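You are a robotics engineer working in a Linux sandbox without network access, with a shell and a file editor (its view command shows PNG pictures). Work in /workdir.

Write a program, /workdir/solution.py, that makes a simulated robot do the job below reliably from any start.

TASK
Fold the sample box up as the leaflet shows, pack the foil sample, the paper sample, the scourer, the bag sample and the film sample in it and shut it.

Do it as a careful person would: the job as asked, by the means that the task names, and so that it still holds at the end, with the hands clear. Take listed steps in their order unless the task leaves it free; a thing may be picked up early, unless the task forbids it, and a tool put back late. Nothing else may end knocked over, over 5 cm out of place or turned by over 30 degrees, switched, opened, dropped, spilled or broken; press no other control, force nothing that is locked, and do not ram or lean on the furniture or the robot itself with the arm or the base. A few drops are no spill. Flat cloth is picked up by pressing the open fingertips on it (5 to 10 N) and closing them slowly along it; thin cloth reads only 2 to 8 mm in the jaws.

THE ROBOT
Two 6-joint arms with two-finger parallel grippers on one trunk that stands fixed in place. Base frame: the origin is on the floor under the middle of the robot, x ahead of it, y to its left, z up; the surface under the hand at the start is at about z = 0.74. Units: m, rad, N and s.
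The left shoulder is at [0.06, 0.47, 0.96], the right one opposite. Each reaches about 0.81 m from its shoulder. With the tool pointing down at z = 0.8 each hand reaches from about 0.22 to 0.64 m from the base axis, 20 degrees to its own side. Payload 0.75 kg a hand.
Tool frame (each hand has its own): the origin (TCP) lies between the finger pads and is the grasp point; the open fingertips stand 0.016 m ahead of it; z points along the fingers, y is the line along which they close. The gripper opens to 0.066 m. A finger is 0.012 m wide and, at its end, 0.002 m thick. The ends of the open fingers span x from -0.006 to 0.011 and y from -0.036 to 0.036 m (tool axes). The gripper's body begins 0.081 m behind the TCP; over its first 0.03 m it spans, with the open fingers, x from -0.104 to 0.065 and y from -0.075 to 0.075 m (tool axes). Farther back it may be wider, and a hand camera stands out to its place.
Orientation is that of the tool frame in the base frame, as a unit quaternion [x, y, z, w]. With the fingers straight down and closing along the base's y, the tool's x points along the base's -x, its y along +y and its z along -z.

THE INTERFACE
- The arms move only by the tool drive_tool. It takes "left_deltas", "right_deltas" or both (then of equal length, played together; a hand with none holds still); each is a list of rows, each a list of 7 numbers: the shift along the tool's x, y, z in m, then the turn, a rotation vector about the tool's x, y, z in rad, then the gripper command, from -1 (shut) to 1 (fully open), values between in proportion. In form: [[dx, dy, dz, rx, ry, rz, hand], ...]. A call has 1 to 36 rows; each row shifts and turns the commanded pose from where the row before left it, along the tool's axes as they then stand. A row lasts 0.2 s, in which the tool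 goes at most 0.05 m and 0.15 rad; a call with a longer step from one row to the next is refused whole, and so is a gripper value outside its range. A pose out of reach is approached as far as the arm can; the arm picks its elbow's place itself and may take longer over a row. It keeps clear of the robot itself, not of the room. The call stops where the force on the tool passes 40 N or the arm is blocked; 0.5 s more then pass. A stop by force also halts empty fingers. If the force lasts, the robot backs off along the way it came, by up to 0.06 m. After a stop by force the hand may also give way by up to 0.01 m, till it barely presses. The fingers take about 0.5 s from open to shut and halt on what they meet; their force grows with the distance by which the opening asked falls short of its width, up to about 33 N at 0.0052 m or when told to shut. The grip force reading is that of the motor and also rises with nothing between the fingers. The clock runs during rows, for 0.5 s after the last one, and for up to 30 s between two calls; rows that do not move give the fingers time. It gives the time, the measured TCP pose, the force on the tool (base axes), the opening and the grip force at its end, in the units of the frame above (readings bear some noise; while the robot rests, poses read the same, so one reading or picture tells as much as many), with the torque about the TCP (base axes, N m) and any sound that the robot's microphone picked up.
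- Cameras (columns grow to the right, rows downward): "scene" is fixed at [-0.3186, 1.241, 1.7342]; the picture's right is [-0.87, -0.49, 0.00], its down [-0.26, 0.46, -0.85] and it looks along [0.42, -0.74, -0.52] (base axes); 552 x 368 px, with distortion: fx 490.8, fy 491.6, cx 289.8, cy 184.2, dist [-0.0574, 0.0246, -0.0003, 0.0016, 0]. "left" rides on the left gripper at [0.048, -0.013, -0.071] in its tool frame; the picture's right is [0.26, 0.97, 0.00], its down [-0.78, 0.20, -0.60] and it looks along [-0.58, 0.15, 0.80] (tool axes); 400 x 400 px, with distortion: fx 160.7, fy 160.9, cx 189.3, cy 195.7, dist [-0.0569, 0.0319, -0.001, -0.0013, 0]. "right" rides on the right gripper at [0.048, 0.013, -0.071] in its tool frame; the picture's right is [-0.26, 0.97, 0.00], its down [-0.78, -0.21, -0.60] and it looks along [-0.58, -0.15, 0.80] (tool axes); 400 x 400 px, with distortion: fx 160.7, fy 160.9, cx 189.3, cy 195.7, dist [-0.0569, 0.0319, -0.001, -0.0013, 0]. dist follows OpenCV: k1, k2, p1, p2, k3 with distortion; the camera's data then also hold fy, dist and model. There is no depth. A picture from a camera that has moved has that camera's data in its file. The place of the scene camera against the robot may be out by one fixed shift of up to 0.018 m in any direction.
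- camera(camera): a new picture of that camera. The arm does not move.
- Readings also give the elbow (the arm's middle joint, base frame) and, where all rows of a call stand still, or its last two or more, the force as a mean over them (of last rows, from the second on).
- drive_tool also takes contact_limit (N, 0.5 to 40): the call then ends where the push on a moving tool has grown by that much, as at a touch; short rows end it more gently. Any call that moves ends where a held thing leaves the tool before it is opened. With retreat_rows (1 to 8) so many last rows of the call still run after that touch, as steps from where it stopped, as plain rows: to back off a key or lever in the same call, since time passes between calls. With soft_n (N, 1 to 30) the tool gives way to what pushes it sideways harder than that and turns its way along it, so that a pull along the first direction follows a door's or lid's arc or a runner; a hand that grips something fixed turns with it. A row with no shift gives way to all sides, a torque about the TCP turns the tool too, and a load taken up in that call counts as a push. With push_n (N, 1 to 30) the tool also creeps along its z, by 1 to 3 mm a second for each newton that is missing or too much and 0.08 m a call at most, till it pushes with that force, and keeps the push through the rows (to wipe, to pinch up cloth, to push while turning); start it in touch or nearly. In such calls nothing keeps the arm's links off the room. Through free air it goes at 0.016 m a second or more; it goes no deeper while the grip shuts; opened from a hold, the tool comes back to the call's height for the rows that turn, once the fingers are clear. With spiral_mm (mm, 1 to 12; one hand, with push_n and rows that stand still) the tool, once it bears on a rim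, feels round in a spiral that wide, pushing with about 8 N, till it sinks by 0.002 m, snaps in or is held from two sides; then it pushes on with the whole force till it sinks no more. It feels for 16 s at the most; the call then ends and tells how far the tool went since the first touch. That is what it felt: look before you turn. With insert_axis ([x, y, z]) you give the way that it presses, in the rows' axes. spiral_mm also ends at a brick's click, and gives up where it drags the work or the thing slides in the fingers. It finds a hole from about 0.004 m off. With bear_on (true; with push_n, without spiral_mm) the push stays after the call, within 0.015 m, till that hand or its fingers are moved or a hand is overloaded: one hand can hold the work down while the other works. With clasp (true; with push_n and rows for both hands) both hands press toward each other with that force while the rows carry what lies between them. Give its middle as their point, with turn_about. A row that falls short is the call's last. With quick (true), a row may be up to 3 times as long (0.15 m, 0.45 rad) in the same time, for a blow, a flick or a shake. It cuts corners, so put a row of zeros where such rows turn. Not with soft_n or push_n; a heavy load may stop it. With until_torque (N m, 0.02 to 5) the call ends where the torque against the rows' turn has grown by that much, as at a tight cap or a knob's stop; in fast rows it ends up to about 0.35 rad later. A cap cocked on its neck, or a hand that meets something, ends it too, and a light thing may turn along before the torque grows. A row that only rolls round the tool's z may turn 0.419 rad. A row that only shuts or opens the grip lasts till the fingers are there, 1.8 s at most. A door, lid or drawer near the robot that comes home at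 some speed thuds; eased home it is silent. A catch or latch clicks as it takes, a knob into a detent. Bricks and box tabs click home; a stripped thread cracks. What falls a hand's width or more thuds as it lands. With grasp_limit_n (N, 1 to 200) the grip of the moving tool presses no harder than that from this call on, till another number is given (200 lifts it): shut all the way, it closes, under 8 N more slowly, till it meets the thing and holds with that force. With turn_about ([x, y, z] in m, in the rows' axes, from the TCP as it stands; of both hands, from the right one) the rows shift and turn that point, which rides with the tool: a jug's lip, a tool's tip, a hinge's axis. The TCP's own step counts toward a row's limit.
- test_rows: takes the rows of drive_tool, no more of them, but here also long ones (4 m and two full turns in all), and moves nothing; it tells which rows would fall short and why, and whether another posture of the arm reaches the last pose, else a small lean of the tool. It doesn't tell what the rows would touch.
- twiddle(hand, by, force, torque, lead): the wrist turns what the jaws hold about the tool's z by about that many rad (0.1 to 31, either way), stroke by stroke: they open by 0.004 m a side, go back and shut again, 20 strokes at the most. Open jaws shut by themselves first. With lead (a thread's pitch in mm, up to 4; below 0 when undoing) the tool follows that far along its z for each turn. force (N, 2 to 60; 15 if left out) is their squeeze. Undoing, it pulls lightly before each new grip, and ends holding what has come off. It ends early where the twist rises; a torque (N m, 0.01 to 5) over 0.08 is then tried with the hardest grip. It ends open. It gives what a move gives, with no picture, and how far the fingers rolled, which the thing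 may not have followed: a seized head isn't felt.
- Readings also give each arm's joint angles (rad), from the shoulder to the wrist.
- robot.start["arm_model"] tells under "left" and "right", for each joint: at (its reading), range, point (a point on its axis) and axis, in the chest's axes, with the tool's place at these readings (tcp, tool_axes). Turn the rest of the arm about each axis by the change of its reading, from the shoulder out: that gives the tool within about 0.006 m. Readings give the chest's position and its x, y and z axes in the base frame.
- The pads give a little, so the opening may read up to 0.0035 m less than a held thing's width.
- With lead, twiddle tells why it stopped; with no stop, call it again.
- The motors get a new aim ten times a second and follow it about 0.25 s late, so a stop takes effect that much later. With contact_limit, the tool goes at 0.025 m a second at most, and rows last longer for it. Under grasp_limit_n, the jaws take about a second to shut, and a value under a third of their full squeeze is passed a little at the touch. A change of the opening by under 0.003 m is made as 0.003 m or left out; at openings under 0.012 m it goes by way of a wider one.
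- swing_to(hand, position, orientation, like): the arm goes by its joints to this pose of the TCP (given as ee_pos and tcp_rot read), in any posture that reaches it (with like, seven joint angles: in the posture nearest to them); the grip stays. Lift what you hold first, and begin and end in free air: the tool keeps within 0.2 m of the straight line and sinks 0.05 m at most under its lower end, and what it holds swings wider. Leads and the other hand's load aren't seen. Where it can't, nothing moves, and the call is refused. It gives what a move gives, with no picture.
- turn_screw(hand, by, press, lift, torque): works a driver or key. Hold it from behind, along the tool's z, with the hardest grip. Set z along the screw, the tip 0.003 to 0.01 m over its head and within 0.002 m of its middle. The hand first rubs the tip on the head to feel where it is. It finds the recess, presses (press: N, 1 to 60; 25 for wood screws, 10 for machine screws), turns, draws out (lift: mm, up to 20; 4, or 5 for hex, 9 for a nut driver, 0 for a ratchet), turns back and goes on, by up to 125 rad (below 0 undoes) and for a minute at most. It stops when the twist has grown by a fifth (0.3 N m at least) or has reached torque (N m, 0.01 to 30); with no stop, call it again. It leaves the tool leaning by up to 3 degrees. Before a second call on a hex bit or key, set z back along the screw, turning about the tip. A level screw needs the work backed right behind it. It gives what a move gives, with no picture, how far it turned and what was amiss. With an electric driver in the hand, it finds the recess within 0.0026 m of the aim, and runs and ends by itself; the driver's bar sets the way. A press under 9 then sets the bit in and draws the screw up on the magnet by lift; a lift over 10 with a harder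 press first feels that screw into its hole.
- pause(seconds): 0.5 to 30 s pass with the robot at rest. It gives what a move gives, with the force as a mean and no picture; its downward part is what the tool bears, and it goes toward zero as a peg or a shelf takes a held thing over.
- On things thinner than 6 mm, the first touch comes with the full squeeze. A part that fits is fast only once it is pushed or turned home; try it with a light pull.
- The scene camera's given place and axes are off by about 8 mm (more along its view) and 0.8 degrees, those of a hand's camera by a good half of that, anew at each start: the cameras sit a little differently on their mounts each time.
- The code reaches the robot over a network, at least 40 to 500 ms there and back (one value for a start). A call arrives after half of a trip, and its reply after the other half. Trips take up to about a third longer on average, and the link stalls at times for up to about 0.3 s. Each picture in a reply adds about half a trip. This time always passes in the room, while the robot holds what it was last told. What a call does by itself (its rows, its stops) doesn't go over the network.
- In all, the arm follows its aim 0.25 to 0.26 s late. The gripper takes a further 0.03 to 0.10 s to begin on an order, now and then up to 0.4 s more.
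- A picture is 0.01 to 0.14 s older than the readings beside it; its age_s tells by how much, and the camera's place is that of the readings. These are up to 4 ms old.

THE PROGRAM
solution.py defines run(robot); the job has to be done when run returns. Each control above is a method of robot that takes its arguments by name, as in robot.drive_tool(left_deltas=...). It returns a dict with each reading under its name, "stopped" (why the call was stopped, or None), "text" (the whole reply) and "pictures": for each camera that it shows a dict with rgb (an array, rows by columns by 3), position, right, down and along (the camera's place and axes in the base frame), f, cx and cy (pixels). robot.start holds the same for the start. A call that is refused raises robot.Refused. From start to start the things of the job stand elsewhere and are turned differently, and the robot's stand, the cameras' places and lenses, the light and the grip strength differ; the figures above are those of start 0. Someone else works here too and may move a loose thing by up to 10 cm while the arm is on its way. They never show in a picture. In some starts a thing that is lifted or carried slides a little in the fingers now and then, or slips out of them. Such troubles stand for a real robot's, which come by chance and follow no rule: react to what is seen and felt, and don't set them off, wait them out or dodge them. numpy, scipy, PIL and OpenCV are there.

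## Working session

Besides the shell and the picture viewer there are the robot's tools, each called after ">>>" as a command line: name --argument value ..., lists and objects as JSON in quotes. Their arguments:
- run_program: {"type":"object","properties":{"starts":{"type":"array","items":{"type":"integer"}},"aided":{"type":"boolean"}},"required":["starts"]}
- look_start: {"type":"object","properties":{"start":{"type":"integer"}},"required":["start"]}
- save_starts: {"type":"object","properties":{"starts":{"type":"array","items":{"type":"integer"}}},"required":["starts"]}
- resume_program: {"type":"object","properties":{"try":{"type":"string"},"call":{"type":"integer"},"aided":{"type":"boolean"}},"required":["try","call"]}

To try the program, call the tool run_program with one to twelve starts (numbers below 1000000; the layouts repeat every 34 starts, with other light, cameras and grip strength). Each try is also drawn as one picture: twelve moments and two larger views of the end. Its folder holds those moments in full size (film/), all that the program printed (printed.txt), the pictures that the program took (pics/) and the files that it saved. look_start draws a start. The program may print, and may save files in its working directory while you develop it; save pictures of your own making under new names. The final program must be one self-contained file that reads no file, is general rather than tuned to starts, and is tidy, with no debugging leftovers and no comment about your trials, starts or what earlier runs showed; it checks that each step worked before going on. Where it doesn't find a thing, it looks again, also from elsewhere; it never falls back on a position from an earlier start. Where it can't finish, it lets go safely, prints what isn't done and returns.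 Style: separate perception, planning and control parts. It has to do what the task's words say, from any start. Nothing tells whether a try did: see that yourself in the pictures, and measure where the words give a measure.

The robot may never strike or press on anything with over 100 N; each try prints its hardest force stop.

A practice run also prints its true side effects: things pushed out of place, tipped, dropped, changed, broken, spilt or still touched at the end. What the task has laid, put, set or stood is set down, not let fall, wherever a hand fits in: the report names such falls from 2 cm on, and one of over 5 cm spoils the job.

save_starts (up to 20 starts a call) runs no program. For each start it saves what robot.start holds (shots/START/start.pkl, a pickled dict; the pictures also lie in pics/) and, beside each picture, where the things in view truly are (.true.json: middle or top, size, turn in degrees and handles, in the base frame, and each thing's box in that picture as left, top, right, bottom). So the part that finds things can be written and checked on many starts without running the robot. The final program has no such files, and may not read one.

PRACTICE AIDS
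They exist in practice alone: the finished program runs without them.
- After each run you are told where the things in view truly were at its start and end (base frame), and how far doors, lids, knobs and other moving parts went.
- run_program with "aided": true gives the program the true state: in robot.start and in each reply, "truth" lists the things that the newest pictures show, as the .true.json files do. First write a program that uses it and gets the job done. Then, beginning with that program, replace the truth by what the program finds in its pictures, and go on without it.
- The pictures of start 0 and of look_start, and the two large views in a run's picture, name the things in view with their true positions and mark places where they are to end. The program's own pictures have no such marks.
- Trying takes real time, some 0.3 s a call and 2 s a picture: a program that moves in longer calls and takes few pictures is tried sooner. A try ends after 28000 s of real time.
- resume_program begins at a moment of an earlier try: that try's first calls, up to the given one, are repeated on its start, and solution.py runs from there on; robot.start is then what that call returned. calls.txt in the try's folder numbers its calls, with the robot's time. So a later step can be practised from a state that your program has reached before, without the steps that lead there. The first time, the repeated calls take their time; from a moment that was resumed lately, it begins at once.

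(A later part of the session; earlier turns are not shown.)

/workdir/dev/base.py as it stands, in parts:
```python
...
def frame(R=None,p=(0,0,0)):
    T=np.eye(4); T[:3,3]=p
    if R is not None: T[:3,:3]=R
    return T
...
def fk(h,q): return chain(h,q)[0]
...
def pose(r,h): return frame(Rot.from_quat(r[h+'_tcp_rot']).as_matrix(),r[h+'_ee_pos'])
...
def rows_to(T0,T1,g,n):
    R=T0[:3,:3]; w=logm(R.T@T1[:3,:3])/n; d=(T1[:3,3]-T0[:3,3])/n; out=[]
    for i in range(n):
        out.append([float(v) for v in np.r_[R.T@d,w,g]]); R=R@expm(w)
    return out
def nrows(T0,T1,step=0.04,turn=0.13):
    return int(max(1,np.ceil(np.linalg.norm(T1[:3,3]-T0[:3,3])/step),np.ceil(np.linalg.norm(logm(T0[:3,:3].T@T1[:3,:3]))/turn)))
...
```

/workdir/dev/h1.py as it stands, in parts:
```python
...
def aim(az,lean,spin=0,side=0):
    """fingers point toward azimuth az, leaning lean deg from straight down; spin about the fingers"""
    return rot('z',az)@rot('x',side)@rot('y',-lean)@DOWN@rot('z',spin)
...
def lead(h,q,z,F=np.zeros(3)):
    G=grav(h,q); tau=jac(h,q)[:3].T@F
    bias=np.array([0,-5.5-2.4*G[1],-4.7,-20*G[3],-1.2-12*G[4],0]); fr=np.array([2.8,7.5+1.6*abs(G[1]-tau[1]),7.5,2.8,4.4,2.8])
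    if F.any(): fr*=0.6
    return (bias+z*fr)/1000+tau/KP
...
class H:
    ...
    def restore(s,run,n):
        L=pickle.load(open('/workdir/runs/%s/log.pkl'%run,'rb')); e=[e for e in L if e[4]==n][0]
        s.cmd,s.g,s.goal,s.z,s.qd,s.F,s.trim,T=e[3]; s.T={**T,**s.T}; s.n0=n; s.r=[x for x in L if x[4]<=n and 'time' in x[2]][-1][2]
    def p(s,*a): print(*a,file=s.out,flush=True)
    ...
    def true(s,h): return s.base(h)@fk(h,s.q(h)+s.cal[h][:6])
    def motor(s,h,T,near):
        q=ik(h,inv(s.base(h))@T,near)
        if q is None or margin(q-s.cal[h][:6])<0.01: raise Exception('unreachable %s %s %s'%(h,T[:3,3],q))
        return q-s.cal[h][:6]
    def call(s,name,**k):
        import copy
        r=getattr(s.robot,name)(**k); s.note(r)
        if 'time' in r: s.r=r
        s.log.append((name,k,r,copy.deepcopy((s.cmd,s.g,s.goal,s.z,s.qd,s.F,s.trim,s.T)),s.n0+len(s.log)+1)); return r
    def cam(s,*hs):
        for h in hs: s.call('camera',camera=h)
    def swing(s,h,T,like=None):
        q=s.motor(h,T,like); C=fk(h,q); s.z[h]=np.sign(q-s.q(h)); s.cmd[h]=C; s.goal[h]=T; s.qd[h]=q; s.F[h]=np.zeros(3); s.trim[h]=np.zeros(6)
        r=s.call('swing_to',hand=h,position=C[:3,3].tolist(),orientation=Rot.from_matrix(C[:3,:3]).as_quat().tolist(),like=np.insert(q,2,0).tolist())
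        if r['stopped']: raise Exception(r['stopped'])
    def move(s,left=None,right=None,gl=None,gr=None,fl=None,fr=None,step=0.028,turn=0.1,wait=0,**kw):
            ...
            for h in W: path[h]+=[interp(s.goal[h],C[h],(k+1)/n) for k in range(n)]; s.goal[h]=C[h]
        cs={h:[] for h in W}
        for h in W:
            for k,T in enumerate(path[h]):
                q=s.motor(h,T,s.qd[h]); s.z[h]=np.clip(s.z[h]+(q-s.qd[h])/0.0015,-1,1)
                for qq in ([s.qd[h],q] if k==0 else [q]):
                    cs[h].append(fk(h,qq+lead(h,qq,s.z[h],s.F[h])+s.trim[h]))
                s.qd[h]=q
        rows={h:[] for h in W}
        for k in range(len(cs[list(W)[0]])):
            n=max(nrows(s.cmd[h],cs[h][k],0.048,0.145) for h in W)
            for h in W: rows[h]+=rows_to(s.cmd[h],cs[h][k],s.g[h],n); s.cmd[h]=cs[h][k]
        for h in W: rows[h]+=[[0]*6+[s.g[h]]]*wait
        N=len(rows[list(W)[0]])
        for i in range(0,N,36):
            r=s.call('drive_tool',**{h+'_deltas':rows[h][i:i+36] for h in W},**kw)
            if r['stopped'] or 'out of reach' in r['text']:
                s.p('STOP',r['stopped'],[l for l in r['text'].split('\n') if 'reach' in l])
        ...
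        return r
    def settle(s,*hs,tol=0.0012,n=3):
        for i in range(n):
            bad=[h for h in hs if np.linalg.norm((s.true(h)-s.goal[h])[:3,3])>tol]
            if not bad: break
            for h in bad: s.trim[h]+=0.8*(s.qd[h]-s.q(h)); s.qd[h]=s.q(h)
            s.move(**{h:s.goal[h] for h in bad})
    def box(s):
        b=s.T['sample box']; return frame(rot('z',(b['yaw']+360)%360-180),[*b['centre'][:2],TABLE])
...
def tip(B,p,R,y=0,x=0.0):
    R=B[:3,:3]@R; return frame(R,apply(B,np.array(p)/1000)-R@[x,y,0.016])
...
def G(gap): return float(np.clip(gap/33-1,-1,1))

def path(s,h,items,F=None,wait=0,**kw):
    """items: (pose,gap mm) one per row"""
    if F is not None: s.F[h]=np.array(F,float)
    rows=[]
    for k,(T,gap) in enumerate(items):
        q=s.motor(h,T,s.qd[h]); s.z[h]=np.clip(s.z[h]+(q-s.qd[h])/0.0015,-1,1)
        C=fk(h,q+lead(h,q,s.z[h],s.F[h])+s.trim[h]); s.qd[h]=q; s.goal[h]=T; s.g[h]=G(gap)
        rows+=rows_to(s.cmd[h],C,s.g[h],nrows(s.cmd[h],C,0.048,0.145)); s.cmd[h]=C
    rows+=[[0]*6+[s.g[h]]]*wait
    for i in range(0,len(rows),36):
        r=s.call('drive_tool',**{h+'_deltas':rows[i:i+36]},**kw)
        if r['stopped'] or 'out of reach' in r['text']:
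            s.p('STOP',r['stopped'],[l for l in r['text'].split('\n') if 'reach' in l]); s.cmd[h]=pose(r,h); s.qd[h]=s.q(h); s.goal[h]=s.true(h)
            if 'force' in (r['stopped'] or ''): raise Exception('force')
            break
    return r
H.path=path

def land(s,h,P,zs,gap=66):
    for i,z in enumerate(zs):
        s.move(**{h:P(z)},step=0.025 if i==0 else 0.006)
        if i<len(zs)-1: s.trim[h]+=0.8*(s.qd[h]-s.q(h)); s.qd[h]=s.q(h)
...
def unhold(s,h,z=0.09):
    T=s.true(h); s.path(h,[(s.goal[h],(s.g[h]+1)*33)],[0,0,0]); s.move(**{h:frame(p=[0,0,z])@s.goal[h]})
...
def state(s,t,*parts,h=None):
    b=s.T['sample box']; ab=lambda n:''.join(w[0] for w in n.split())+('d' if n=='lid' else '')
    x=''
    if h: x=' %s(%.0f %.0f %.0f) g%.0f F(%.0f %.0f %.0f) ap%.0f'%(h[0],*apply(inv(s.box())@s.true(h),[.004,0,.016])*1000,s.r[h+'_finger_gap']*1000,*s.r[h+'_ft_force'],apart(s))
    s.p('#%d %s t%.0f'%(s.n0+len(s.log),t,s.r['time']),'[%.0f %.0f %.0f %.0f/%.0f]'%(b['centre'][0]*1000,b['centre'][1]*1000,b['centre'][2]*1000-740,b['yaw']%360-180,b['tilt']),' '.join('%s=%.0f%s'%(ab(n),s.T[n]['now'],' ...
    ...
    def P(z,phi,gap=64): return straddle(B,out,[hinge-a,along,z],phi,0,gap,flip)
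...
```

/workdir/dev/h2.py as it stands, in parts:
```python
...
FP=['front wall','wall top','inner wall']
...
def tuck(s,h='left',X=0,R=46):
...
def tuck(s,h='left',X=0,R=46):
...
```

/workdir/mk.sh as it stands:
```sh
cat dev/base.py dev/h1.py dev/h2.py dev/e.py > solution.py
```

```bash
cd /workdir; python3 - <<'EOF'
s=open('dev/h1.py').read()
a=s.index("        rows={h:[] for h in W}\n"); b=s.index("    def settle")
s=s[:a]+'''        return s.drive({h:[(C,s.g[h]) for C in cs[h]+cs[h][-1:]*wait] for h in W},**kw)
    def drive(s,items,**kw):
        import re
        k=0; N=len(items[list(items)[0]])
        while k<N:
            rows={h:[] for h in items}; ends=[]
            while k<N:
                n=max(nrows(s.cmd[h],items[h][k][0],0.048,0.145) for h in items)
                if ends and ends[-1][0]+n>36: break
                for h in items: rows[h]+=rows_to(s.cmd[h],*items[h][k],n); s.cmd[h]=items[h][k][0]
                ends.append((len(rows[h]),k)); k+=1
            r=s.call('drive_tool',**{h+'_deltas':rows[h] for h in items},**kw)
            if r['stopped'] or 'out of reach' in r['text']:
                s.p('STOP',(r['stopped'] or '')[:60],[l[-90:] for l in r['text'].split('\\n') if 'reach' in l])
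                for h in items: s.cmd[h]=pose(r,h)
                if 'held thing' in (r['stopped'] or ''):
                    row=int(re.search(r'row (\\d+)',r['stopped']).group(1)); k=[j for e,j in ends if e>=row][0]; continue
                for h in items: s.qd[h]=s.q(h); s.goal[h]=s.true(h)
                if 'force' in (r['stopped'] or ''): raise Exception('force')
                break
        return r
'''+s[b:]
a=s.index("    rows=[]\n    for k,(T,gap)"); b=s.index("H.path=path")
s=s[:a]+'''    out=[]
    for k,(T,gap) in enumerate(items):
        q=s.motor(h,T,s.qd[h]); s.z[h]=np.clip(s.z[h]+(q-s.qd[h])/0.0015,-1,1)
        C=fk(h,q+lead(h,q,s.z[h],s.F[h])+s.trim[h]); s.qd[h]=q; s.goal[h]=T; s.g[h]=G(gap); out.append((C,s.g[h]))
    return s.drive({h:out+out[-1:]*wait},**kw)
'''+s[b:]
open('dev/h1.py','w').write(s)
EOF
cat > dev/e.py <<'EOF'
def exp(s):
    s.restore('065_start8',194); s.cam('scene'); h='right'
    tuck(s,X=-52); B=s.box()
    r=lambda t: state(s,t+' f%.0f/%.0f'%(s.r['left_grasp_force'],s.r['left_finger_gap']*1000),*FP,h=h)
    s.goal['left']=s.true('left'); s.qd['left']=s.q('left'); s.trim['left']*=0
    s.path('left',[(s.goal['left'],0)],[0,0,-8],wait=2); r('pinch')
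    unhold(s,'right',0.11); r('up'); B=s.box()
    R=aim(55,34,180); P=lambda z: tip(B,[-72,85.5,z],R,0,0.0085 if R[2,0]<0 else -0.0005); s.g[h]=-1; s.trim[h]*=0
    s.swing(h,frame(p=[-0.02,-0.05,0.02])@P(100)); land(s,h,P,(85,70,63)); r('on'); s.cam('right')
    s.path(h,[(P(60),0)],[0,0,-15],wait=1); r('F15')
    s.path('left',[(s.goal['left'],0)],[0,0,-10],wait=2,grasp_limit_n=8); r('light')
    for F in (20,25,30):
        s.path(h,[(P(59),0)],[0,0,-F],wait=2); r('F%d'%F)
    s.cam('scene')
EOF
sh mk.sh; python3 dev/dry.py 065_start8 194
```

```text
dry ok 19
```

>>> resume_program --try "runs/065_start8" --call 194 --aided true

```text
start 8: the program ran to its end; ended at 369 s after 17 calls; force stops 0; side effects: trial box front is still touched; trial box roll is still touched; trial box inner is still touched; picture: runs/066_start8/film.png
truly, at the start (base frame, m): sample box middle [0.435, 0.021, 0.741], turned -179.0 degrees; foil sample middle [0.352, 0.297, 0.751], turned -5.0 degrees; sample box inside top [0.435, 0.019, 0.743], turned -179.0 degrees; paper sample middle [0.37, 0.386, 0.751], turned -163.0 degrees; scourer middle [0.618, -0.522, 0.751], turned 153.0 degrees; bag sample middle [0.338, -0.469, 0.753], turned 20.0 degrees; film sample middle [0.549, -0.414, 0.753], turned 32.0 degrees; sample box lid flap middle [0.439, -0.315, 0.741], turned to 0.0 degrees (shut 90.0, open 0.0); sample box lid middle [0.437, -0.208, 0.741], turned to 0.0 degrees (shut 90.0, open 0.0); sample box left lid wing middle [0.563, -0.21, 0.741], turned to 0.0 degrees (shut 90.0, open 0.0); sample box right lid wing middle [0.311, -0.213, 0.741], turned to 0.0 degrees (shut 90.0, open 0.0); sample box right side middle [0.298, 0.019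, 0.741], turned to 0.0 degrees (shut 90.0, open 0.0); sample box right front ear middle [0.297, 0.134, 0.741], turned to -0.0 degrees (shut 90.0, open 0.0); sample box back wall middle [0.436, -0.096, 0.741], turned to -0.0 degrees (shut 90.0, open 0.0); sample box front wall middle [0.433, 0.137, 0.741], turned to -0.0 degrees (shut 90.0, open 0.0); sample box right back ear middle [0.3, -0.096, 0.741], turned to 0.0 degrees (shut 90.0, open 0.0)
truly, at the end (base frame, m): sample box middle [0.422, 0.024, 0.741], turned 179.0 degrees; foil sample middle [0.352, 0.297, 0.751], turned -5.0 degrees; sample box inside top [0.422, 0.022, 0.743], turned 179.0 degrees; paper sample middle [0.37, 0.386, 0.751], turned -163.0 degrees; scourer middle [0.618, -0.522, 0.751], turned 153.0 degrees; bag sample middle [0.338, -0.469, 0.753], turned 20.0 degrees; film sample middle [0.549, -0.414, 0.753], turned 32.0 degrees; sample box inner wall middle [0.424, 0.107, 0.773], turned to 119.0 degrees (shut 90.0, open 0.0); sample box front wall middle [0.424, 0.113, 0.769], turned to 90.5 degrees (shut 90.0, open 0.0); sample box wall top middle [0.424, 0.109, 0.798], turned to 60.5 degrees (shut 90.0, open 0.0); sample box right side middle [0.312, 0.026, 0.769], turned to 88.1 degrees (shut 90.0, open 0.0); sample box left side middle [0.53, 0.021, 0.769], turned to 91.0 degrees (shut 90.0, open 0.0); sample box right back ear middle [0.339, -0.064, 0.77], turned to 82.3 degrees (shut 90.0, open 0.0); sample box back wall middle [0.419, -0.093, 0.741], turned to 0.0 degrees (shut 90.0, open 0.0); sample box lid middle [0.416, -0.204, 0.741], turned to -0.0 degrees (shut 90.0, open 0.0); sample box right lid wing middle [0.29, -0.205, 0.742], turned to 0.1 degrees (shut 90.0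, open 0.0)
truly, parts that move: sample box lid flap turns from 90 (shut) to 0 (open) degrees: 0 at the start, 0 to 0 on the way, 0 at the end; sample box lid turns from 90 (shut) to 0 (open) degrees: 0 at the start, 0 to 0 on the way, -0 at the end; sample box left lid wing turns from 90 (shut) to 0 (open) degrees: 0 at the start, 0 to 0 on the way, 0 at the end; sample box right lid wing turns from 90 (shut) to 0 (open) degrees: 0 at the start, 0 to 0.1 on the way, 0.1 at the end; sample box right side turns from 90 (shut) to 0 (open) degrees: 0 at the start, 0 to 88.1 on the way, 88.1 at the end; sample box right front ear turns from 90 (shut) to 0 (open) degrees: -0 at the start, -0 to 90 on the way, 90 at the end; sample box back wall turns from 90 (shut) to 0 (open) degrees: -0 at the start, -0 to 2.8 on the way, 0 at the end; sample box front wall turns from 90 (shut) to 0 (open) degrees: -0 at the start, -0 to 90.5 on the way, 90.5 at the end
```

```bash
cd /workdir; cut -c1-230 runs/066_start8/out.txt
```

```text
#196 A1 f0 t346 [421 25 1 -2/0] fw=81 wt=33 iw=89 ls=91 rs=85? lfe=89 rfe=89 l(52 70 31) g50 F(-1 3 7) ap76
#197 A4 f28 t349 [421 25 1 -2/0] fw=90 wt=59 iw=120 ls=91 rs=85? lfe=90 rfe=90 l(52 83 17) g8 F(-14 14 5) ap27
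#198 pinch f28/8 t350 [421 25 1 -2/0] fw=90 wt=59 iw=120 r(33 -47 6) g3 F(-1 2 18) ap27
#200 up f28/8 t353 [421 25 1 -2/0] fw=90 wt=59 iw=120 r(35 -49 114) g4 F(-2 -1 -8) ap47
#204 on f27/8 t362 [421 25 1 -2/0] fw=90 wt=59 iw=120 r(-68 88 65) g0 F(-7 -12 5) ap38
#206 F15 f28/8 t363 [422 24 1 -2/0] fw=90 wt=60 iw=120 r(-73 91 62) g0 F(6 17 14) ap40
#207 light f11/9 t365 [422 24 1 -1/0] fw=90 wt=60 iw=120 r(-71 92 63) g0 F(-5 -7 11) ap40
#208 F20 f10/9 t366 [422 24 1 -1/0] fw=90 wt=60 iw=119 r(-71 92 62) g0 F(2 10 18) ap40
#209 F25 f10/9 t367 [422 24 1 -1/0] fw=90 wt=60 iw=119 r(-71 92 62) g0 F(1 5 22) ap40
#210 F30 f10/9 t369 [422 24 1 -1/0] fw=90 wt=60 iw=119 r(-71 91 62) g0 F(6 14 29) ap40
```

```bash
cd /workdir && ls && cat mk.sh rep.sh && cat dev/base.py
```

```text
dev
mk.sh
pics
rep.sh
runs
shots
solution.py
start0
tmp
cat dev/base.py dev/h1.py dev/h2.py dev/e.py > solution.py
d=$(ls -d /workdir/runs/* | tail -1); cat $d/out.txt; python3 /workdir/dev/mont.py $(basename $d) ${1:-4} ${2:-1} $3 $4 $5 $6 $7 $8 $9
import numpy as np, cv2, pickle, time
from scipy.spatial.transform import Rotation as Rot
from scipy.ndimage import map_coordinates
np.set_printoptions(precision=3,suppress=True,linewidth=200)
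TABLE=0.74
def rot(axis,deg):
    a=np.radians(deg); c,s=np.cos(a),np.sin(a)
    if axis=='x': return np.array([[1,0,0],[0,c,-s],[0,s,c]])
    if axis=='y': return np.array([[c,0,s],[0,1,0],[-s,0,c]])
    return np.array([[c,-s,0],[s,c,0],[0,0,1.]])
def expm(w): return cv2.Rodrigues(np.asarray(w,float))[0]
def logm(R): return Rot.from_matrix(R).as_rotvec()
def frame(R=None,p=(0,0,0)):
    T=np.eye(4); T[:3,3]=p
    if R is not None: T[:3,:3]=R
    return T
def inv(T): return frame(T[:3,:3].T,-T[:3,:3].T@T[:3,3])
def apply(T,P): return np.asarray(P)@T[:3,:3].T+T[:3,3]
DOWN=np.diag([-1.,1,-1])
SIGN={'left':-1,'right':1}
SHOULDER={'left':np.array([0.06,0.47,0.96]),'right':np.array([0.06,-0.47,0.96])}
UPPER=np.array([0.05955,0,0.3]); FORE=0.3; HAND=0.1998
LIM=np.array([[-3.054,3.054],[-1.815,1.2217],[0.035,3.106],[-3.054,3.054],[-1.8326,2.199],[-3.054,3.054]])
def _ry(a): c,s=np.cos(a),np.sin(a); return np.array([[c,0,s],[0,1,0],[-s,0,c]])
def _rz(a): c,s=np.cos(a),np.sin(a); return np.array([[c,-s,0],[s,c,0],[0,0,1.]])
def chain(h,q):
    s=SIGN[h]; R1=_rz(s*q[0]); p0=SHOULDER[h]
    p1=p0+R1@_ry(q[1])@UPPER; R3=R1@_ry(q[1]+q[2]); p2=p1+FORE*R3[:,2]
    R4=R3@_rz(s*q[3]); R=R4@_ry(q[4])@_rz(s*q[5])
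    axes=np.array([s*R1[:,2],R1[:,1],R1[:,1],s*R3[:,2],R4[:,1],s*R[:,2]])
    return frame(R,p2+HAND*R[:,2]),np.array([p0,p0,p1,p2,p2,p2]),axes
def fk(h,q): return chain(h,q)[0]
def jac(h,q):
    T,P,A=chain(h,q); return np.vstack([np.cross(A,T[:3,3]-P).T,A.T])
def ik(h,T,near=None):
    s=SIGN[h]; w=T[:3,3]-HAND*T[:3,2]-SHOULDER[h]; d=np.linalg.norm(w); u=np.linalg.norm(UPPER)
    if d>u+FORE-1e-4: return None
    az=np.arctan2(w[1],w[0]); off=np.arctan2(UPPER[0],UPPER[2])
    bend=np.arccos(np.clip((d*d-u*u-FORE**2)/(2*u*FORE),-1,1))
    a1=np.arctan2(np.hypot(w[0],w[1]),w[2])-np.arctan2(FORE*np.sin(bend),u+FORE*np.cos(bend))
    M=(_rz(az)@_ry(a1+bend)).T@T[:3,:3]
    sols=[]
    for k in (1,-1):
        q=np.array([s*az,a1-off,bend+off,s*np.arctan2(k*M[1,2],k*M[0,2]),k*np.arccos(np.clip(M[2,2],-1,1)),s*np.arctan2(k*M[2,1],-k*M[2,0])])
        sols.append(q)
    if near is None: return sols[0]
    return min(sols,key=lambda q:np.abs(q-near).max())
def margin(q): return -1 if q is None else min((q-LIM[:,0]).min(),(LIM[:,1]-q).min())
def pose(r,h): return frame(Rot.from_quat(r[h+'_tcp_rot']).as_matrix(),r[h+'_ee_pos'])
def joints(r,h): return np.delete(np.array(r[h+'_joint angles']),2)
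def rows_to(T0,T1,g,n):
    R=T0[:3,:3]; w=logm(R.T@T1[:3,:3])/n; d=(T1[:3,3]-T0[:3,3])/n; out=[]
    for i in range(n):
        out.append([float(v) for v in np.r_[R.T@d,w,g]]); R=R@expm(w)
    return out
def nrows(T0,T1,step=0.04,turn=0.13):
    return int(max(1,np.ceil(np.linalg.norm(T1[:3,3]-T0[:3,3])/step),np.ceil(np.linalg.norm(logm(T0[:3,:3].T@T1[:3,:3]))/turn)))
def cam_frame(c):
    R=np.array([c['right'],c['down'],c['along']],float).T; U,_,V=np.linalg.svd(R); return frame(U@V,c['position'])
def project(c,q):
    z=np.maximum(q[...,2],1e-3); x=np.clip(q[...,0]/z,-2,2);y=np.clip(q[...,1]/z,-2,2)
    k1,k2,p1,p2,k3=c['dist']; r2=x*x+y*y; s=1+k1*r2+k2*r2*r2+k3*r2**3
    return np.stack([c['f']*(x*s+2*p1*x*y+p2*(r2+2*x*x))+c['cx'],c['fy']*(y*s+p1*(r2+2*y*y)+2*p2*x*y)+c['cy']],-1)
```

```bash
cd /workdir && cat dev/h1.py
```

```text
CAL8={'left':np.r_[np.radians([0.8,-0.1,0,-3.5,1.6,-4.9,.1,0,0]),.0055,-.0031,-.003,np.radians([.4,-.1,-.2]),.0047,-.0059,-.0014],
 'right':np.r_[np.radians([1.2,0,-.6,-4,-2.3,-3.4,.7,0,0]),.0027,-.0001,.0023,np.radians([-.4,.3,.1]),-.0104,.0017,-.0002]}
def mount(h):
    s=-SIGN[h]; return cam_frame(dict(right=[.2563*s,.9666,0],down=[-.7763,.2052*s,-.596],along=[-.576,.1528*s,.803],position=[.0477,-.0126*s,-.0712]))
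def aim(az,lean,spin=0,side=0):
    """fingers point toward azimuth az, leaning lean deg from straight down; spin about the fingers"""
    return rot('z',az)@rot('x',side)@rot('y',-lean)@DOWN@rot('z',spin)
KP=np.array([200,245,245,60,85,15.])
def grav(h,q):
    T,P,A=chain(h,q)
    pts=[(0.5*(P[1]+P[2]),0.8,1),(0.5*(P[2]+P[3]),0.9,2),(P[3]+0.07*T[:3,2],0.8,4)]
    return np.array([sum(np.cross(p-P[j],[0,0,-9.8*m])@A[j] for p,m,k in pts if k>=j or k==4) for j in range(6)])
def lead(h,q,z,F=np.zeros(3)):
    G=grav(h,q); tau=jac(h,q)[:3].T@F
    bias=np.array([0,-5.5-2.4*G[1],-4.7,-20*G[3],-1.2-12*G[4],0]); fr=np.array([2.8,7.5+1.6*abs(G[1]-tau[1]),7.5,2.8,4.4,2.8])
    if F.any(): fr*=0.6
    return (bias+z*fr)/1000+tau/KP
def interp(T0,T1,t): return frame(T0[:3,:3]@expm(t*logm(T0[:3,:3].T@T1[:3,:3])),T0[:3,3]*(1-t)+T1[:3,3]*t)
class H:
    def __init__(s,robot,cal=CAL8):
        s.robot=robot; s.r=robot.start; s.cal=cal; s.cmd={h:pose(s.r,h) for h in SIGN}; s.g={h:1 if s.r[h+'_finger_gap']>0.06 else -1 for h in SIGN}; s.log=[]; s.T={}; s.note(s.r); s.out=open('out.txt','w'); s.goal={h:s.true(h) for h in SIGN}
        s.z={h:np.zeros(6) for h in SIGN}; s.qd={h:s.q(h) for h in SIGN}; s.F={h:np.zeros(3) for h in SIGN}; s.trim={h:np.zeros(6) for h in SIGN}; s.n0=0
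    def restore(s,run,n):
        L=pickle.load(open('/workdir/runs/%s/log.pkl'%run,'rb')); e=[e for e in L if e[4]==n][0]
        s.cmd,s.g,s.goal,s.z,s.qd,s.F,s.trim,T=e[3]; s.T={**T,**s.T}; s.n0=n; s.r=[x for x in L if x[4]<=n and 'time' in x[2]][-1][2]
    def p(s,*a): print(*a,file=s.out,flush=True)
    def note(s,r):
        for t in r.get('truth',[]): s.T[t['name'].replace('sample box ','')]=t
        s.fresh=[t['name'].replace('sample box ','') for t in r.get('truth',[])]
    def base(s,h):
        x=s.cal[h]; S=frame(p=SHOULDER[h]); return S@frame(expm(x[12:15]),x[15:18])@inv(S)
    def q(s,h): return joints(s.r,h)
    def true(s,h): return s.base(h)@fk(h,s.q(h)+s.cal[h][:6])
    def motor(s,h,T,near):
        q=ik(h,inv(s.base(h))@T,near)
        if q is None or margin(q-s.cal[h][:6])<0.01: raise Exception('unreachable %s %s %s'%(h,T[:3,3],q))
        return q-s.cal[h][:6]
    def call(s,name,**k):
        import copy
        r=getattr(s.robot,name)(**k); s.note(r)
        if 'time' in r: s.r=r
        s.log.append((name,k,r,copy.deepcopy((s.cmd,s.g,s.goal,s.z,s.qd,s.F,s.trim,s.T)),s.n0+len(s.log)+1)); return r
    def cam(s,*hs):
        for h in hs: s.call('camera',camera=h)
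    def swing(s,h,T,like=None):
        q=s.motor(h,T,like); C=fk(h,q); s.z[h]=np.sign(q-s.q(h)); s.cmd[h]=C; s.goal[h]=T; s.qd[h]=q; s.F[h]=np.zeros(3); s.trim[h]=np.zeros(6)
        r=s.call('swing_to',hand=h,position=C[:3,3].tolist(),orientation=Rot.from_matrix(C[:3,:3]).as_quat().tolist(),like=np.insert(q,2,0).tolist())
        if r['stopped']: raise Exception(r['stopped'])
    def move(s,left=None,right=None,gl=None,gr=None,fl=None,fr=None,step=0.028,turn=0.1,wait=0,**kw):
        W={h:(w if isinstance(w,list) else [w]) for h,w in (('left',left),('right',right)) if w is not None}
        for h,g,f in (('left',gl,fl),('right',gr,fr)):
            if g is not None: s.g[h]=g
            if f is not None: s.F[h]=np.array(f,float)
            if (g is not None or f is not None) and h not in W: W[h]=[s.goal[h]]
        path={h:[] for h in W}
        for i in range(max(len(w) for w in W.values())):
            C={h:W[h][min(i,len(W[h])-1)] for h in W}; n=max(nrows(s.goal[h],C[h],step,turn) for h in W)
            for h in W: path[h]+=[interp(s.goal[h],C[h],(k+1)/n) for k in range(n)]; s.goal[h]=C[h]
        cs={h:[] for h in W}
        for h in W:
            for k,T in enumerate(path[h]):
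                q=s.motor(h,T,s.qd[h]); s.z[h]=np.clip(s.z[h]+(q-s.qd[h])/0.0015,-1,1)
                for qq in ([s.qd[h],q] if k==0 else [q]):
                    cs[h].append(fk(h,qq+lead(h,qq,s.z[h],s.F[h])+s.trim[h]))
                s.qd[h]=q
        return s.drive({h:[(C,s.g[h]) for C in cs[h]+cs[h][-1:]*wait] for h in W},**kw)
    def drive(s,items,**kw):
        import re
        k=0; N=len(items[list(items)[0]])
        while k<N:
            rows={h:[] for h in items}; ends=[]
            while k<N:
                n=max(nrows(s.cmd[h],items[h][k][0],0.048,0.145) for h in items)
                if ends and ends[-1][0]+n>36: break
                for h in items: rows[h]+=rows_to(s.cmd[h],*items[h][k],n); s.cmd[h]=items[h][k][0]
                ends.append((len(rows[h]),k)); k+=1
            r=s.call('drive_tool',**{h+'_deltas':rows[h] for h in items},**kw)
            if r['stopped'] or 'out of reach' in r['text']:
                s.p('STOP',(r['stopped'] or '')[:60],[l[-90:] for l in r['text'].split('\n') if 'reach' in l])
                for h in items: s.cmd[h]=pose(r,h)
                if 'held thing' in (r['stopped'] or ''):
                    row=int(re.search(r'row (\d+)',r['stopped']).group(1)); k=[j for e,j in ends if e>=row][0]; continue
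                for h in items: s.qd[h]=s.q(h); s.goal[h]=s.true(h)
                if 'force' in (r['stopped'] or ''): raise Exception('force')
                break
        return r
    def settle(s,*hs,tol=0.0012,n=3):
        for i in range(n):
            bad=[h for h in hs if np.linalg.norm((s.true(h)-s.goal[h])[:3,3])>tol]
            if not bad: break
            for h in bad: s.trim[h]+=0.8*(s.qd[h]-s.q(h)); s.qd[h]=s.q(h)
            s.move(**{h:s.goal[h] for h in bad})
    def box(s):
        b=s.T['sample box']; return frame(rot('z',(b['yaw']+360)%360-180),[*b['centre'][:2],TABLE])
    def show(s,tag,B,hands=SIGN,parts=(),y=0):
        t=''; f=lambda v,d=0:'('+' '.join('%.*f'%(d,x) for x in v)+')'
        for h in hands:
            T=s.true(h); t+=' %s tip%s err%s F%s g%.0f'%(h[0],f(apply(inv(B)@T,[0.0,y,0.016])*1000),f(B[:3,:3].T@(T-s.goal[h])[:3,3]*1000),f(B[:3,:3].T@s.r[h+'_ft_force']),s.r[h+'_finger_gap']*1000)
        b=s.T['sample box']; ab=lambda n:''.join(w[0] for w in n.split())+('d' if n=='lid' else '')
        s.p('#%d %s t%.0f'%(s.n0+len(s.log),tag,s.r['time']),t,'box',f(apply(inv(B),b['centre'])*1000),b['yaw'],b['tilt'],' '.join('%s=%.0f%s'%(ab(n),s.T[n]['now'],'' if n in s.fresh else '?') for n in parts if n in s.T),*[l for l in s.r['text'].split('\n') if 'sound' in l or 'heard' in l])
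def run(robot):
    s=H(robot)
    try: exp(s)
    except Exception as e:
        if type(robot).__name__=='Mock': raise
        s.p('EXC',e); s.cam('scene','left','right')
    finally: pickle.dump(s.log,open('log.pkl','wb'))
def tip(B,p,R,y=0,x=0.0):
    R=B[:3,:3]@R; return frame(R,apply(B,np.array(p)/1000)-R@[x,y,0.016])
def straddle(B,out,p,phi,beta,gap,flip,ref='in'):
    """p=(outward,along,z) mm of the inner ('in') or outer finger's lowest tip corner; phi raises the outer finger; beta leans about the closing axis"""
    L=B@frame(rot('z',out)); y=np.array([flip,0,0.]); z=np.array([0,0,-1.]); R0=np.array([np.cross(y,z),y,z]).T
    R=rot('y',-phi)@rot('x',beta)@R0
    xc=0.0085 if R[2,0]<-0.02 else (-0.0005 if R[2,0]>0.02 else 0.004)
    return tip(L,p,R,(-1 if ref=='in' else 1)*flip*(gap+1)/2000,xc)
def G(gap): return float(np.clip(gap/33-1,-1,1))

def path(s,h,items,F=None,wait=0,**kw):
    """items: (pose,gap mm) one per row"""
    if F is not None: s.F[h]=np.array(F,float)
    out=[]
    for k,(T,gap) in enumerate(items):
        q=s.motor(h,T,s.qd[h]); s.z[h]=np.clip(s.z[h]+(q-s.qd[h])/0.0015,-1,1)
        C=fk(h,q+lead(h,q,s.z[h],s.F[h])+s.trim[h]); s.qd[h]=q; s.goal[h]=T; s.g[h]=G(gap); out.append((C,s.g[h]))
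    return s.drive({h:out+out[-1:]*wait},**kw)
H.path=path

def land(s,h,P,zs,gap=66):
    for i,z in enumerate(zs):
        s.move(**{h:P(z)},step=0.025 if i==0 else 0.006)
        if i<len(zs)-1: s.trim[h]+=0.8*(s.qd[h]-s.q(h)); s.qd[h]=s.q(h)
def hold(s,h,p,az,lean,spin=0,F=14,swing=False,gap=60):
    B=s.box(); R=aim(az,lean,spin); P=lambda z: tip(B,[p[0],p[1],z],R,0,0.0085 if R[2,0]<0 else -0.0005)
    s.g[h]=G(gap)
    if swing: s.swing(h,P(110))
    else: s.move(**{h:P(110)})
    s.move(**{h:P(3)},step=0.025); s.path(h,[(P(3),gap)],[0,0,-F]); return P
def unhold(s,h,z=0.09):
    T=s.true(h); s.path(h,[(s.goal[h],(s.g[h]+1)*33)],[0,0,0]); s.move(**{h:frame(p=[0,0,z])@s.goal[h]})
def rep(s,B,t,h,*parts):
    b=s.T['sample box']; s.p('#%d'%(s.n0+len(s.log)),t,'F',np.round(s.r[h+'_ft_force']),'g%.1f/%.0f'%(s.r[h+'_finger_gap']*1000,s.r[h+'_grasp_force']),[s.T[p]['now'] if p in s.fresh else None for p in parts],np.round(apply(inv(B),b['centre'])*1000),b['yaw'],b['tilt'],*[l for l in s.r['text'].split('\n') if 'sound' in l or 'heard' in l])
def spheres(T,gap,h=None,q=None):
    L=[]
    for k in (1,-1):
        y=gap/2
        L+=[(4,k*(y+2),11,5.5),(4,k*(y+4),0,8),(3,k*(y+7),-14,12),(3,k*(y+10),-30,17)]+[(x,k*(y+12),z,17) for x in (-10,14) for z in (-48,-66)]
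    L+=[(x,y,-88,16) for x in (-12,12) for y in np.linspace(-62,62,7)]
    L+=[(55,0,-82,24),(33,0,-90,20),(-70,0,-108,28),(-95,0,-120,30),(-45,0,-100,22),(-12,0,-125,36),(-12,0,-160,36),(0,0,-200,40)]
    L=np.array(L)/1000; P=apply(T,L[:,:3]); r=L[:,3]
    if q is not None:
        J=chain(h,q)[1]; P=np.vstack([P]+[J[3]+(J[2]-J[3])*t for t in np.linspace(.1,1,8)]); r=np.r_[r,[0.036]*8]
    return P,r
def apart(s):
    (P,r),(Q,t)=[spheres(s.true(h),s.r[h+'_finger_gap']*1000,h,s.q(h)) for h in SIGN]
    return (np.linalg.norm(P[:,None]-Q,axis=2)-r[:,None]-t).min()*1000
def rep(s,B,t,h,*parts):
    b=s.T['sample box']; s.p('#%d'%(s.n0+len(s.log)),t,'F',np.round(s.r[h+'_ft_force']),'g%.1f/%.0f'%(s.r[h+'_finger_gap']*1000,s.r[h+'_grasp_force']),[s.T[p]['now'] if p in s.fresh else None for p in parts],np.round(apply(inv(B),b['centre'])*1000),b['yaw'],b['tilt'],'ap%.0f'%apart(s),'tip',np.round(apply(inv(B)@s.true(h),[0.004,0,.016])*1000),*[l for l in s.r['text'].split('\n') if 'sound' in l or 'heard' in l])
PARK={'left':frame(aim(-30,10,0),[0.36,0.33,0.98]),'right':frame(aim(30,10,0),[0.36,-0.33,0.98])}
def park(s,h): s.swing(h,PARK[h])
def state(s,t,*parts,h=None):
    b=s.T['sample box']; ab=lambda n:''.join(w[0] for w in n.split())+('d' if n=='lid' else '')
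    x=''
    if h: x=' %s(%.0f %.0f %.0f) g%.0f F(%.0f %.0f %.0f) ap%.0f'%(h[0],*apply(inv(s.box())@s.true(h),[.004,0,.016])*1000,s.r[h+'_finger_gap']*1000,*s.r[h+'_ft_force'],apart(s))
    s.p('#%d %s t%.0f'%(s.n0+len(s.log),t,s.r['time']),'[%.0f %.0f %.0f %.0f/%.0f]'%(b['centre'][0]*1000,b['centre'][1]*1000,b['centre'][2]*1000-740,b['yaw']%360-180,b['tilt']),' '.join('%s=%.0f%s'%(ab(n),s.T[n]['now'],'' if n in s.fresh else '?') for n in parts if n in s.T)+x,*[l for l in s.r['text'].split('\n') if 'sound' in l or 'heard' in l])
def drag(s,x,y,yaw,pl=(0,60),pr=(0,-210),F=10):
    B=s.box(); G_=frame(rot('z',yaw),[x,y,TABLE]); p={'left':pl,'right':pr}
    P=lambda h,B,z: tip(B,[*p[h],z],DOWN,0,.004)
    for h in SIGN: s.g[h]=1; s.swing(h,P(h,B,90))
    s.move(left=P('left',B,3),right=P('right',B,3)); s.move(fl=[0,0,-F],fr=[0,0,-F])
    off={h:(s.true(h)-P(h,B,3))[:3,3]*[1,1,0] for h in SIGN}; W={h:frame(p=off[h])@P(h,G_,3) for h in SIGN}
    s.move(**W,step=0.012,turn=0.04); state(s,'drag')
    if type(s.robot).__name__=='Mock': s.T['sample box'].update(centre=[x,y,.741],yaw=yaw-180)
    for i in range(2):
        e={h:(W[h]-s.true(h))[:3,3]*[1,1,0] for h in SIGN}
        if max(np.linalg.norm(v) for v in e.values())<0.004: break
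        s.move(**{h:frame(p=np.clip(e[h],-.01,.01))@s.goal[h] for h in SIGN},step=0.008); state(s,'drag')
    for h in SIGN: s.goal[h]=s.true(h); s.qd[h]=s.q(h)
    s.move(fl=[0,0,0],fr=[0,0,0]); s.move(**{h:frame(p=[0,0,.09])@s.goal[h] for h in SIGN}); state(s,'drag')
def lift(s,h,out,hinge,w,along,flip,parts,lim=8,press=20,clear=3,top=39,swing=True,phi0=-2.8,bias=0,floor=0.01):
    B=s.box(); a=67-clear-w; s.trim[h]*=0; o=(B@frame(rot('z',out)))[:3,0]
    def P(z,phi,gap=64): return straddle(B,out,[hinge-a,along,z],phi,0,gap,flip)
    s.g[h]=1
    if swing: s.swing(h,P(110,phi0,66))
    land(s,h,lambda z:P(z,phi0,66),(22,11,3))
    s.path(h,[(P(3,phi0,66),66)],[0,0,-press])
    s.path(h,[(P(3,phi0),0)],wait=4,grasp_limit_n=lim*.65); log=['%.1f'%(s.r[h+'_finger_gap']*1000)]
    g=floor or w
    for ps in ((-1,1,3,5,7.5,10,12.5,15),np.arange(18,30.1,3),np.arange(33,top+.1,3)):
        if not len(ps): continue
        s.path(h,[(P(3+2*np.sin(np.radians(max(p,0))),p),g) for p in ps],np.array([0,0,-press*(1 if ps[0]<10 else .9 if ps[0]<25 else .8)])-bias*o,grasp_limit_n=lim)
        log.append('%g: g%.1f/%.0f %s F%.0f'%(ps[-1],s.r[h+'_finger_gap']*1000,s.r[h+'_grasp_force'],'/'.join('%.0f'%s.T[n]['now'] for n in parts),np.linalg.norm(s.r[h+'_ft_force'])))
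    s.path(h,[(P(6,top),g),(P(11,top),66),(P(16,top),66),(P(26,top),66)],[0,0,0]); s.move(**{h:P(80,0)}); state(s,' | '.join(log),*parts)
def fix(s,h,gain=0.8):
    s.trim[h]+=gain*(s.qd[h]-s.q(h)); s.qd[h]=s.q(h)
def sweep(s,h,out,hinge,w,along,beta,flip,parts,phi=-5,pre=5,end=(-36,17),swing=False):
    B=s.box(); th=np.radians(s.T[parts[0]]['now']); s.trim[h]*=0; s.g[h]=1; k=w/55.4
    def Q(u,z,phi=phi): return straddle(B,out,[hinge+u,along,z],phi,beta,66,flip,'out')
    r=lambda t: state(s,t,*parts,h=h)
    z0=max(w*np.sin(th)-13,3+66*np.sin(np.radians(max(phi,0))))
    if swing: s.swing(h,Q(w+8,80))
    else: s.move(**{h:Q(w+8,70)})
    land(s,h,lambda z:Q(w+8,z),(30,z0))
    s.move(**{h:[Q(w*np.cos(th)-pre,z0)]+[Q(w*np.cos(t)-pre,max(z0,min(w*np.sin(t)-13,30*k))) for t in np.radians([25,35,45,60]) if t>th]},step=0.008); r('60')
    fix(s,h,0.6); s.move(**{h:[Q(0,32*k),Q(-20*k,37*k),Q(-31*k,29*k)]},step=0.015); r('140')
    for i in range(3): fix(s,h); s.move(**{h:Q(end[0]*k,end[1]*k)},step=0.01); r('end')
    s.trim[h]*=0; s.move(**{h:[Q(-22*k,42*k),Q(8,44*k),Q(14,85)]},step=0.025); r('off')
def ear(s,h,sx,sy,flip,part,side,beta=22,z=10,swing=False):
    """sx: +1 far, sy: +1 front"""
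    B=s.box(); out=0 if sx>0 else 180; s.trim[h]*=0; s.g[h]=1
    def A(u,v,z=z,gap=66,ref='in'): return straddle(B,out,[107.5+u,sx*sy*(85.6+v),z],0,-beta*sx*sy,gap,flip,ref),gap
    O=lambda u,v,z=z,gap=44: A(u,v,z,gap,'out')
    r=lambda t: state(s,t,part,side,h=h)
    s.g[h]=G(44)
    if swing: s.swing(h,O(24,46,95)[0])
    else: s.move(**{h:O(24,46,95)[0]})
    land(s,h,lambda z:O(24,46,z)[0],(50,z)); r('down')
    s.path(h,[O(*p) for p in ((12,46),(0,46),(-12,44),(-23,38),(-33,28),(-40,16),(-42,4))]); r('90')
    fix(s,h,.6); s.path(h,[O(*p) for p in ((-42,-4),(-41,-10))]); r('110')
    s.trim[h]*=0; s.path(h,[O(*p) for p in ((-42,10),(-42,30),(-42,55),(-20,58),(0,58),(14,58))]); r('back')
    s.path(h,[A(*p,z,56) for p in ((-33,42),(-34,28),(-38,15),(-40,2))]); r('90')
    fix(s,h,.6); s.path(h,[A(*p) for p in ((-39,-9),(-36,-19),(-34,-27))]); r('130')
    fix(s,h,.6); s.path(h,[A(u,v,z,g) for u,v,g in ((-30,-32,56),(-27,-34,44),(-24,-35,32),(-20,-35,22))],wait=4,grasp_limit_n=12); r('crimp'); s.cam('scene')
    s.trim[h]*=0; s.path(h,[A(u,v,zz,g) for u,v,zz,g in ((-28,-32,z,50),(-38,-20,z,66),(-44,0,z,66),(-42,18,z,66),(-42,24,45,66),(-42,24,75,66),(-42,24,100,66))]); r('off')
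```

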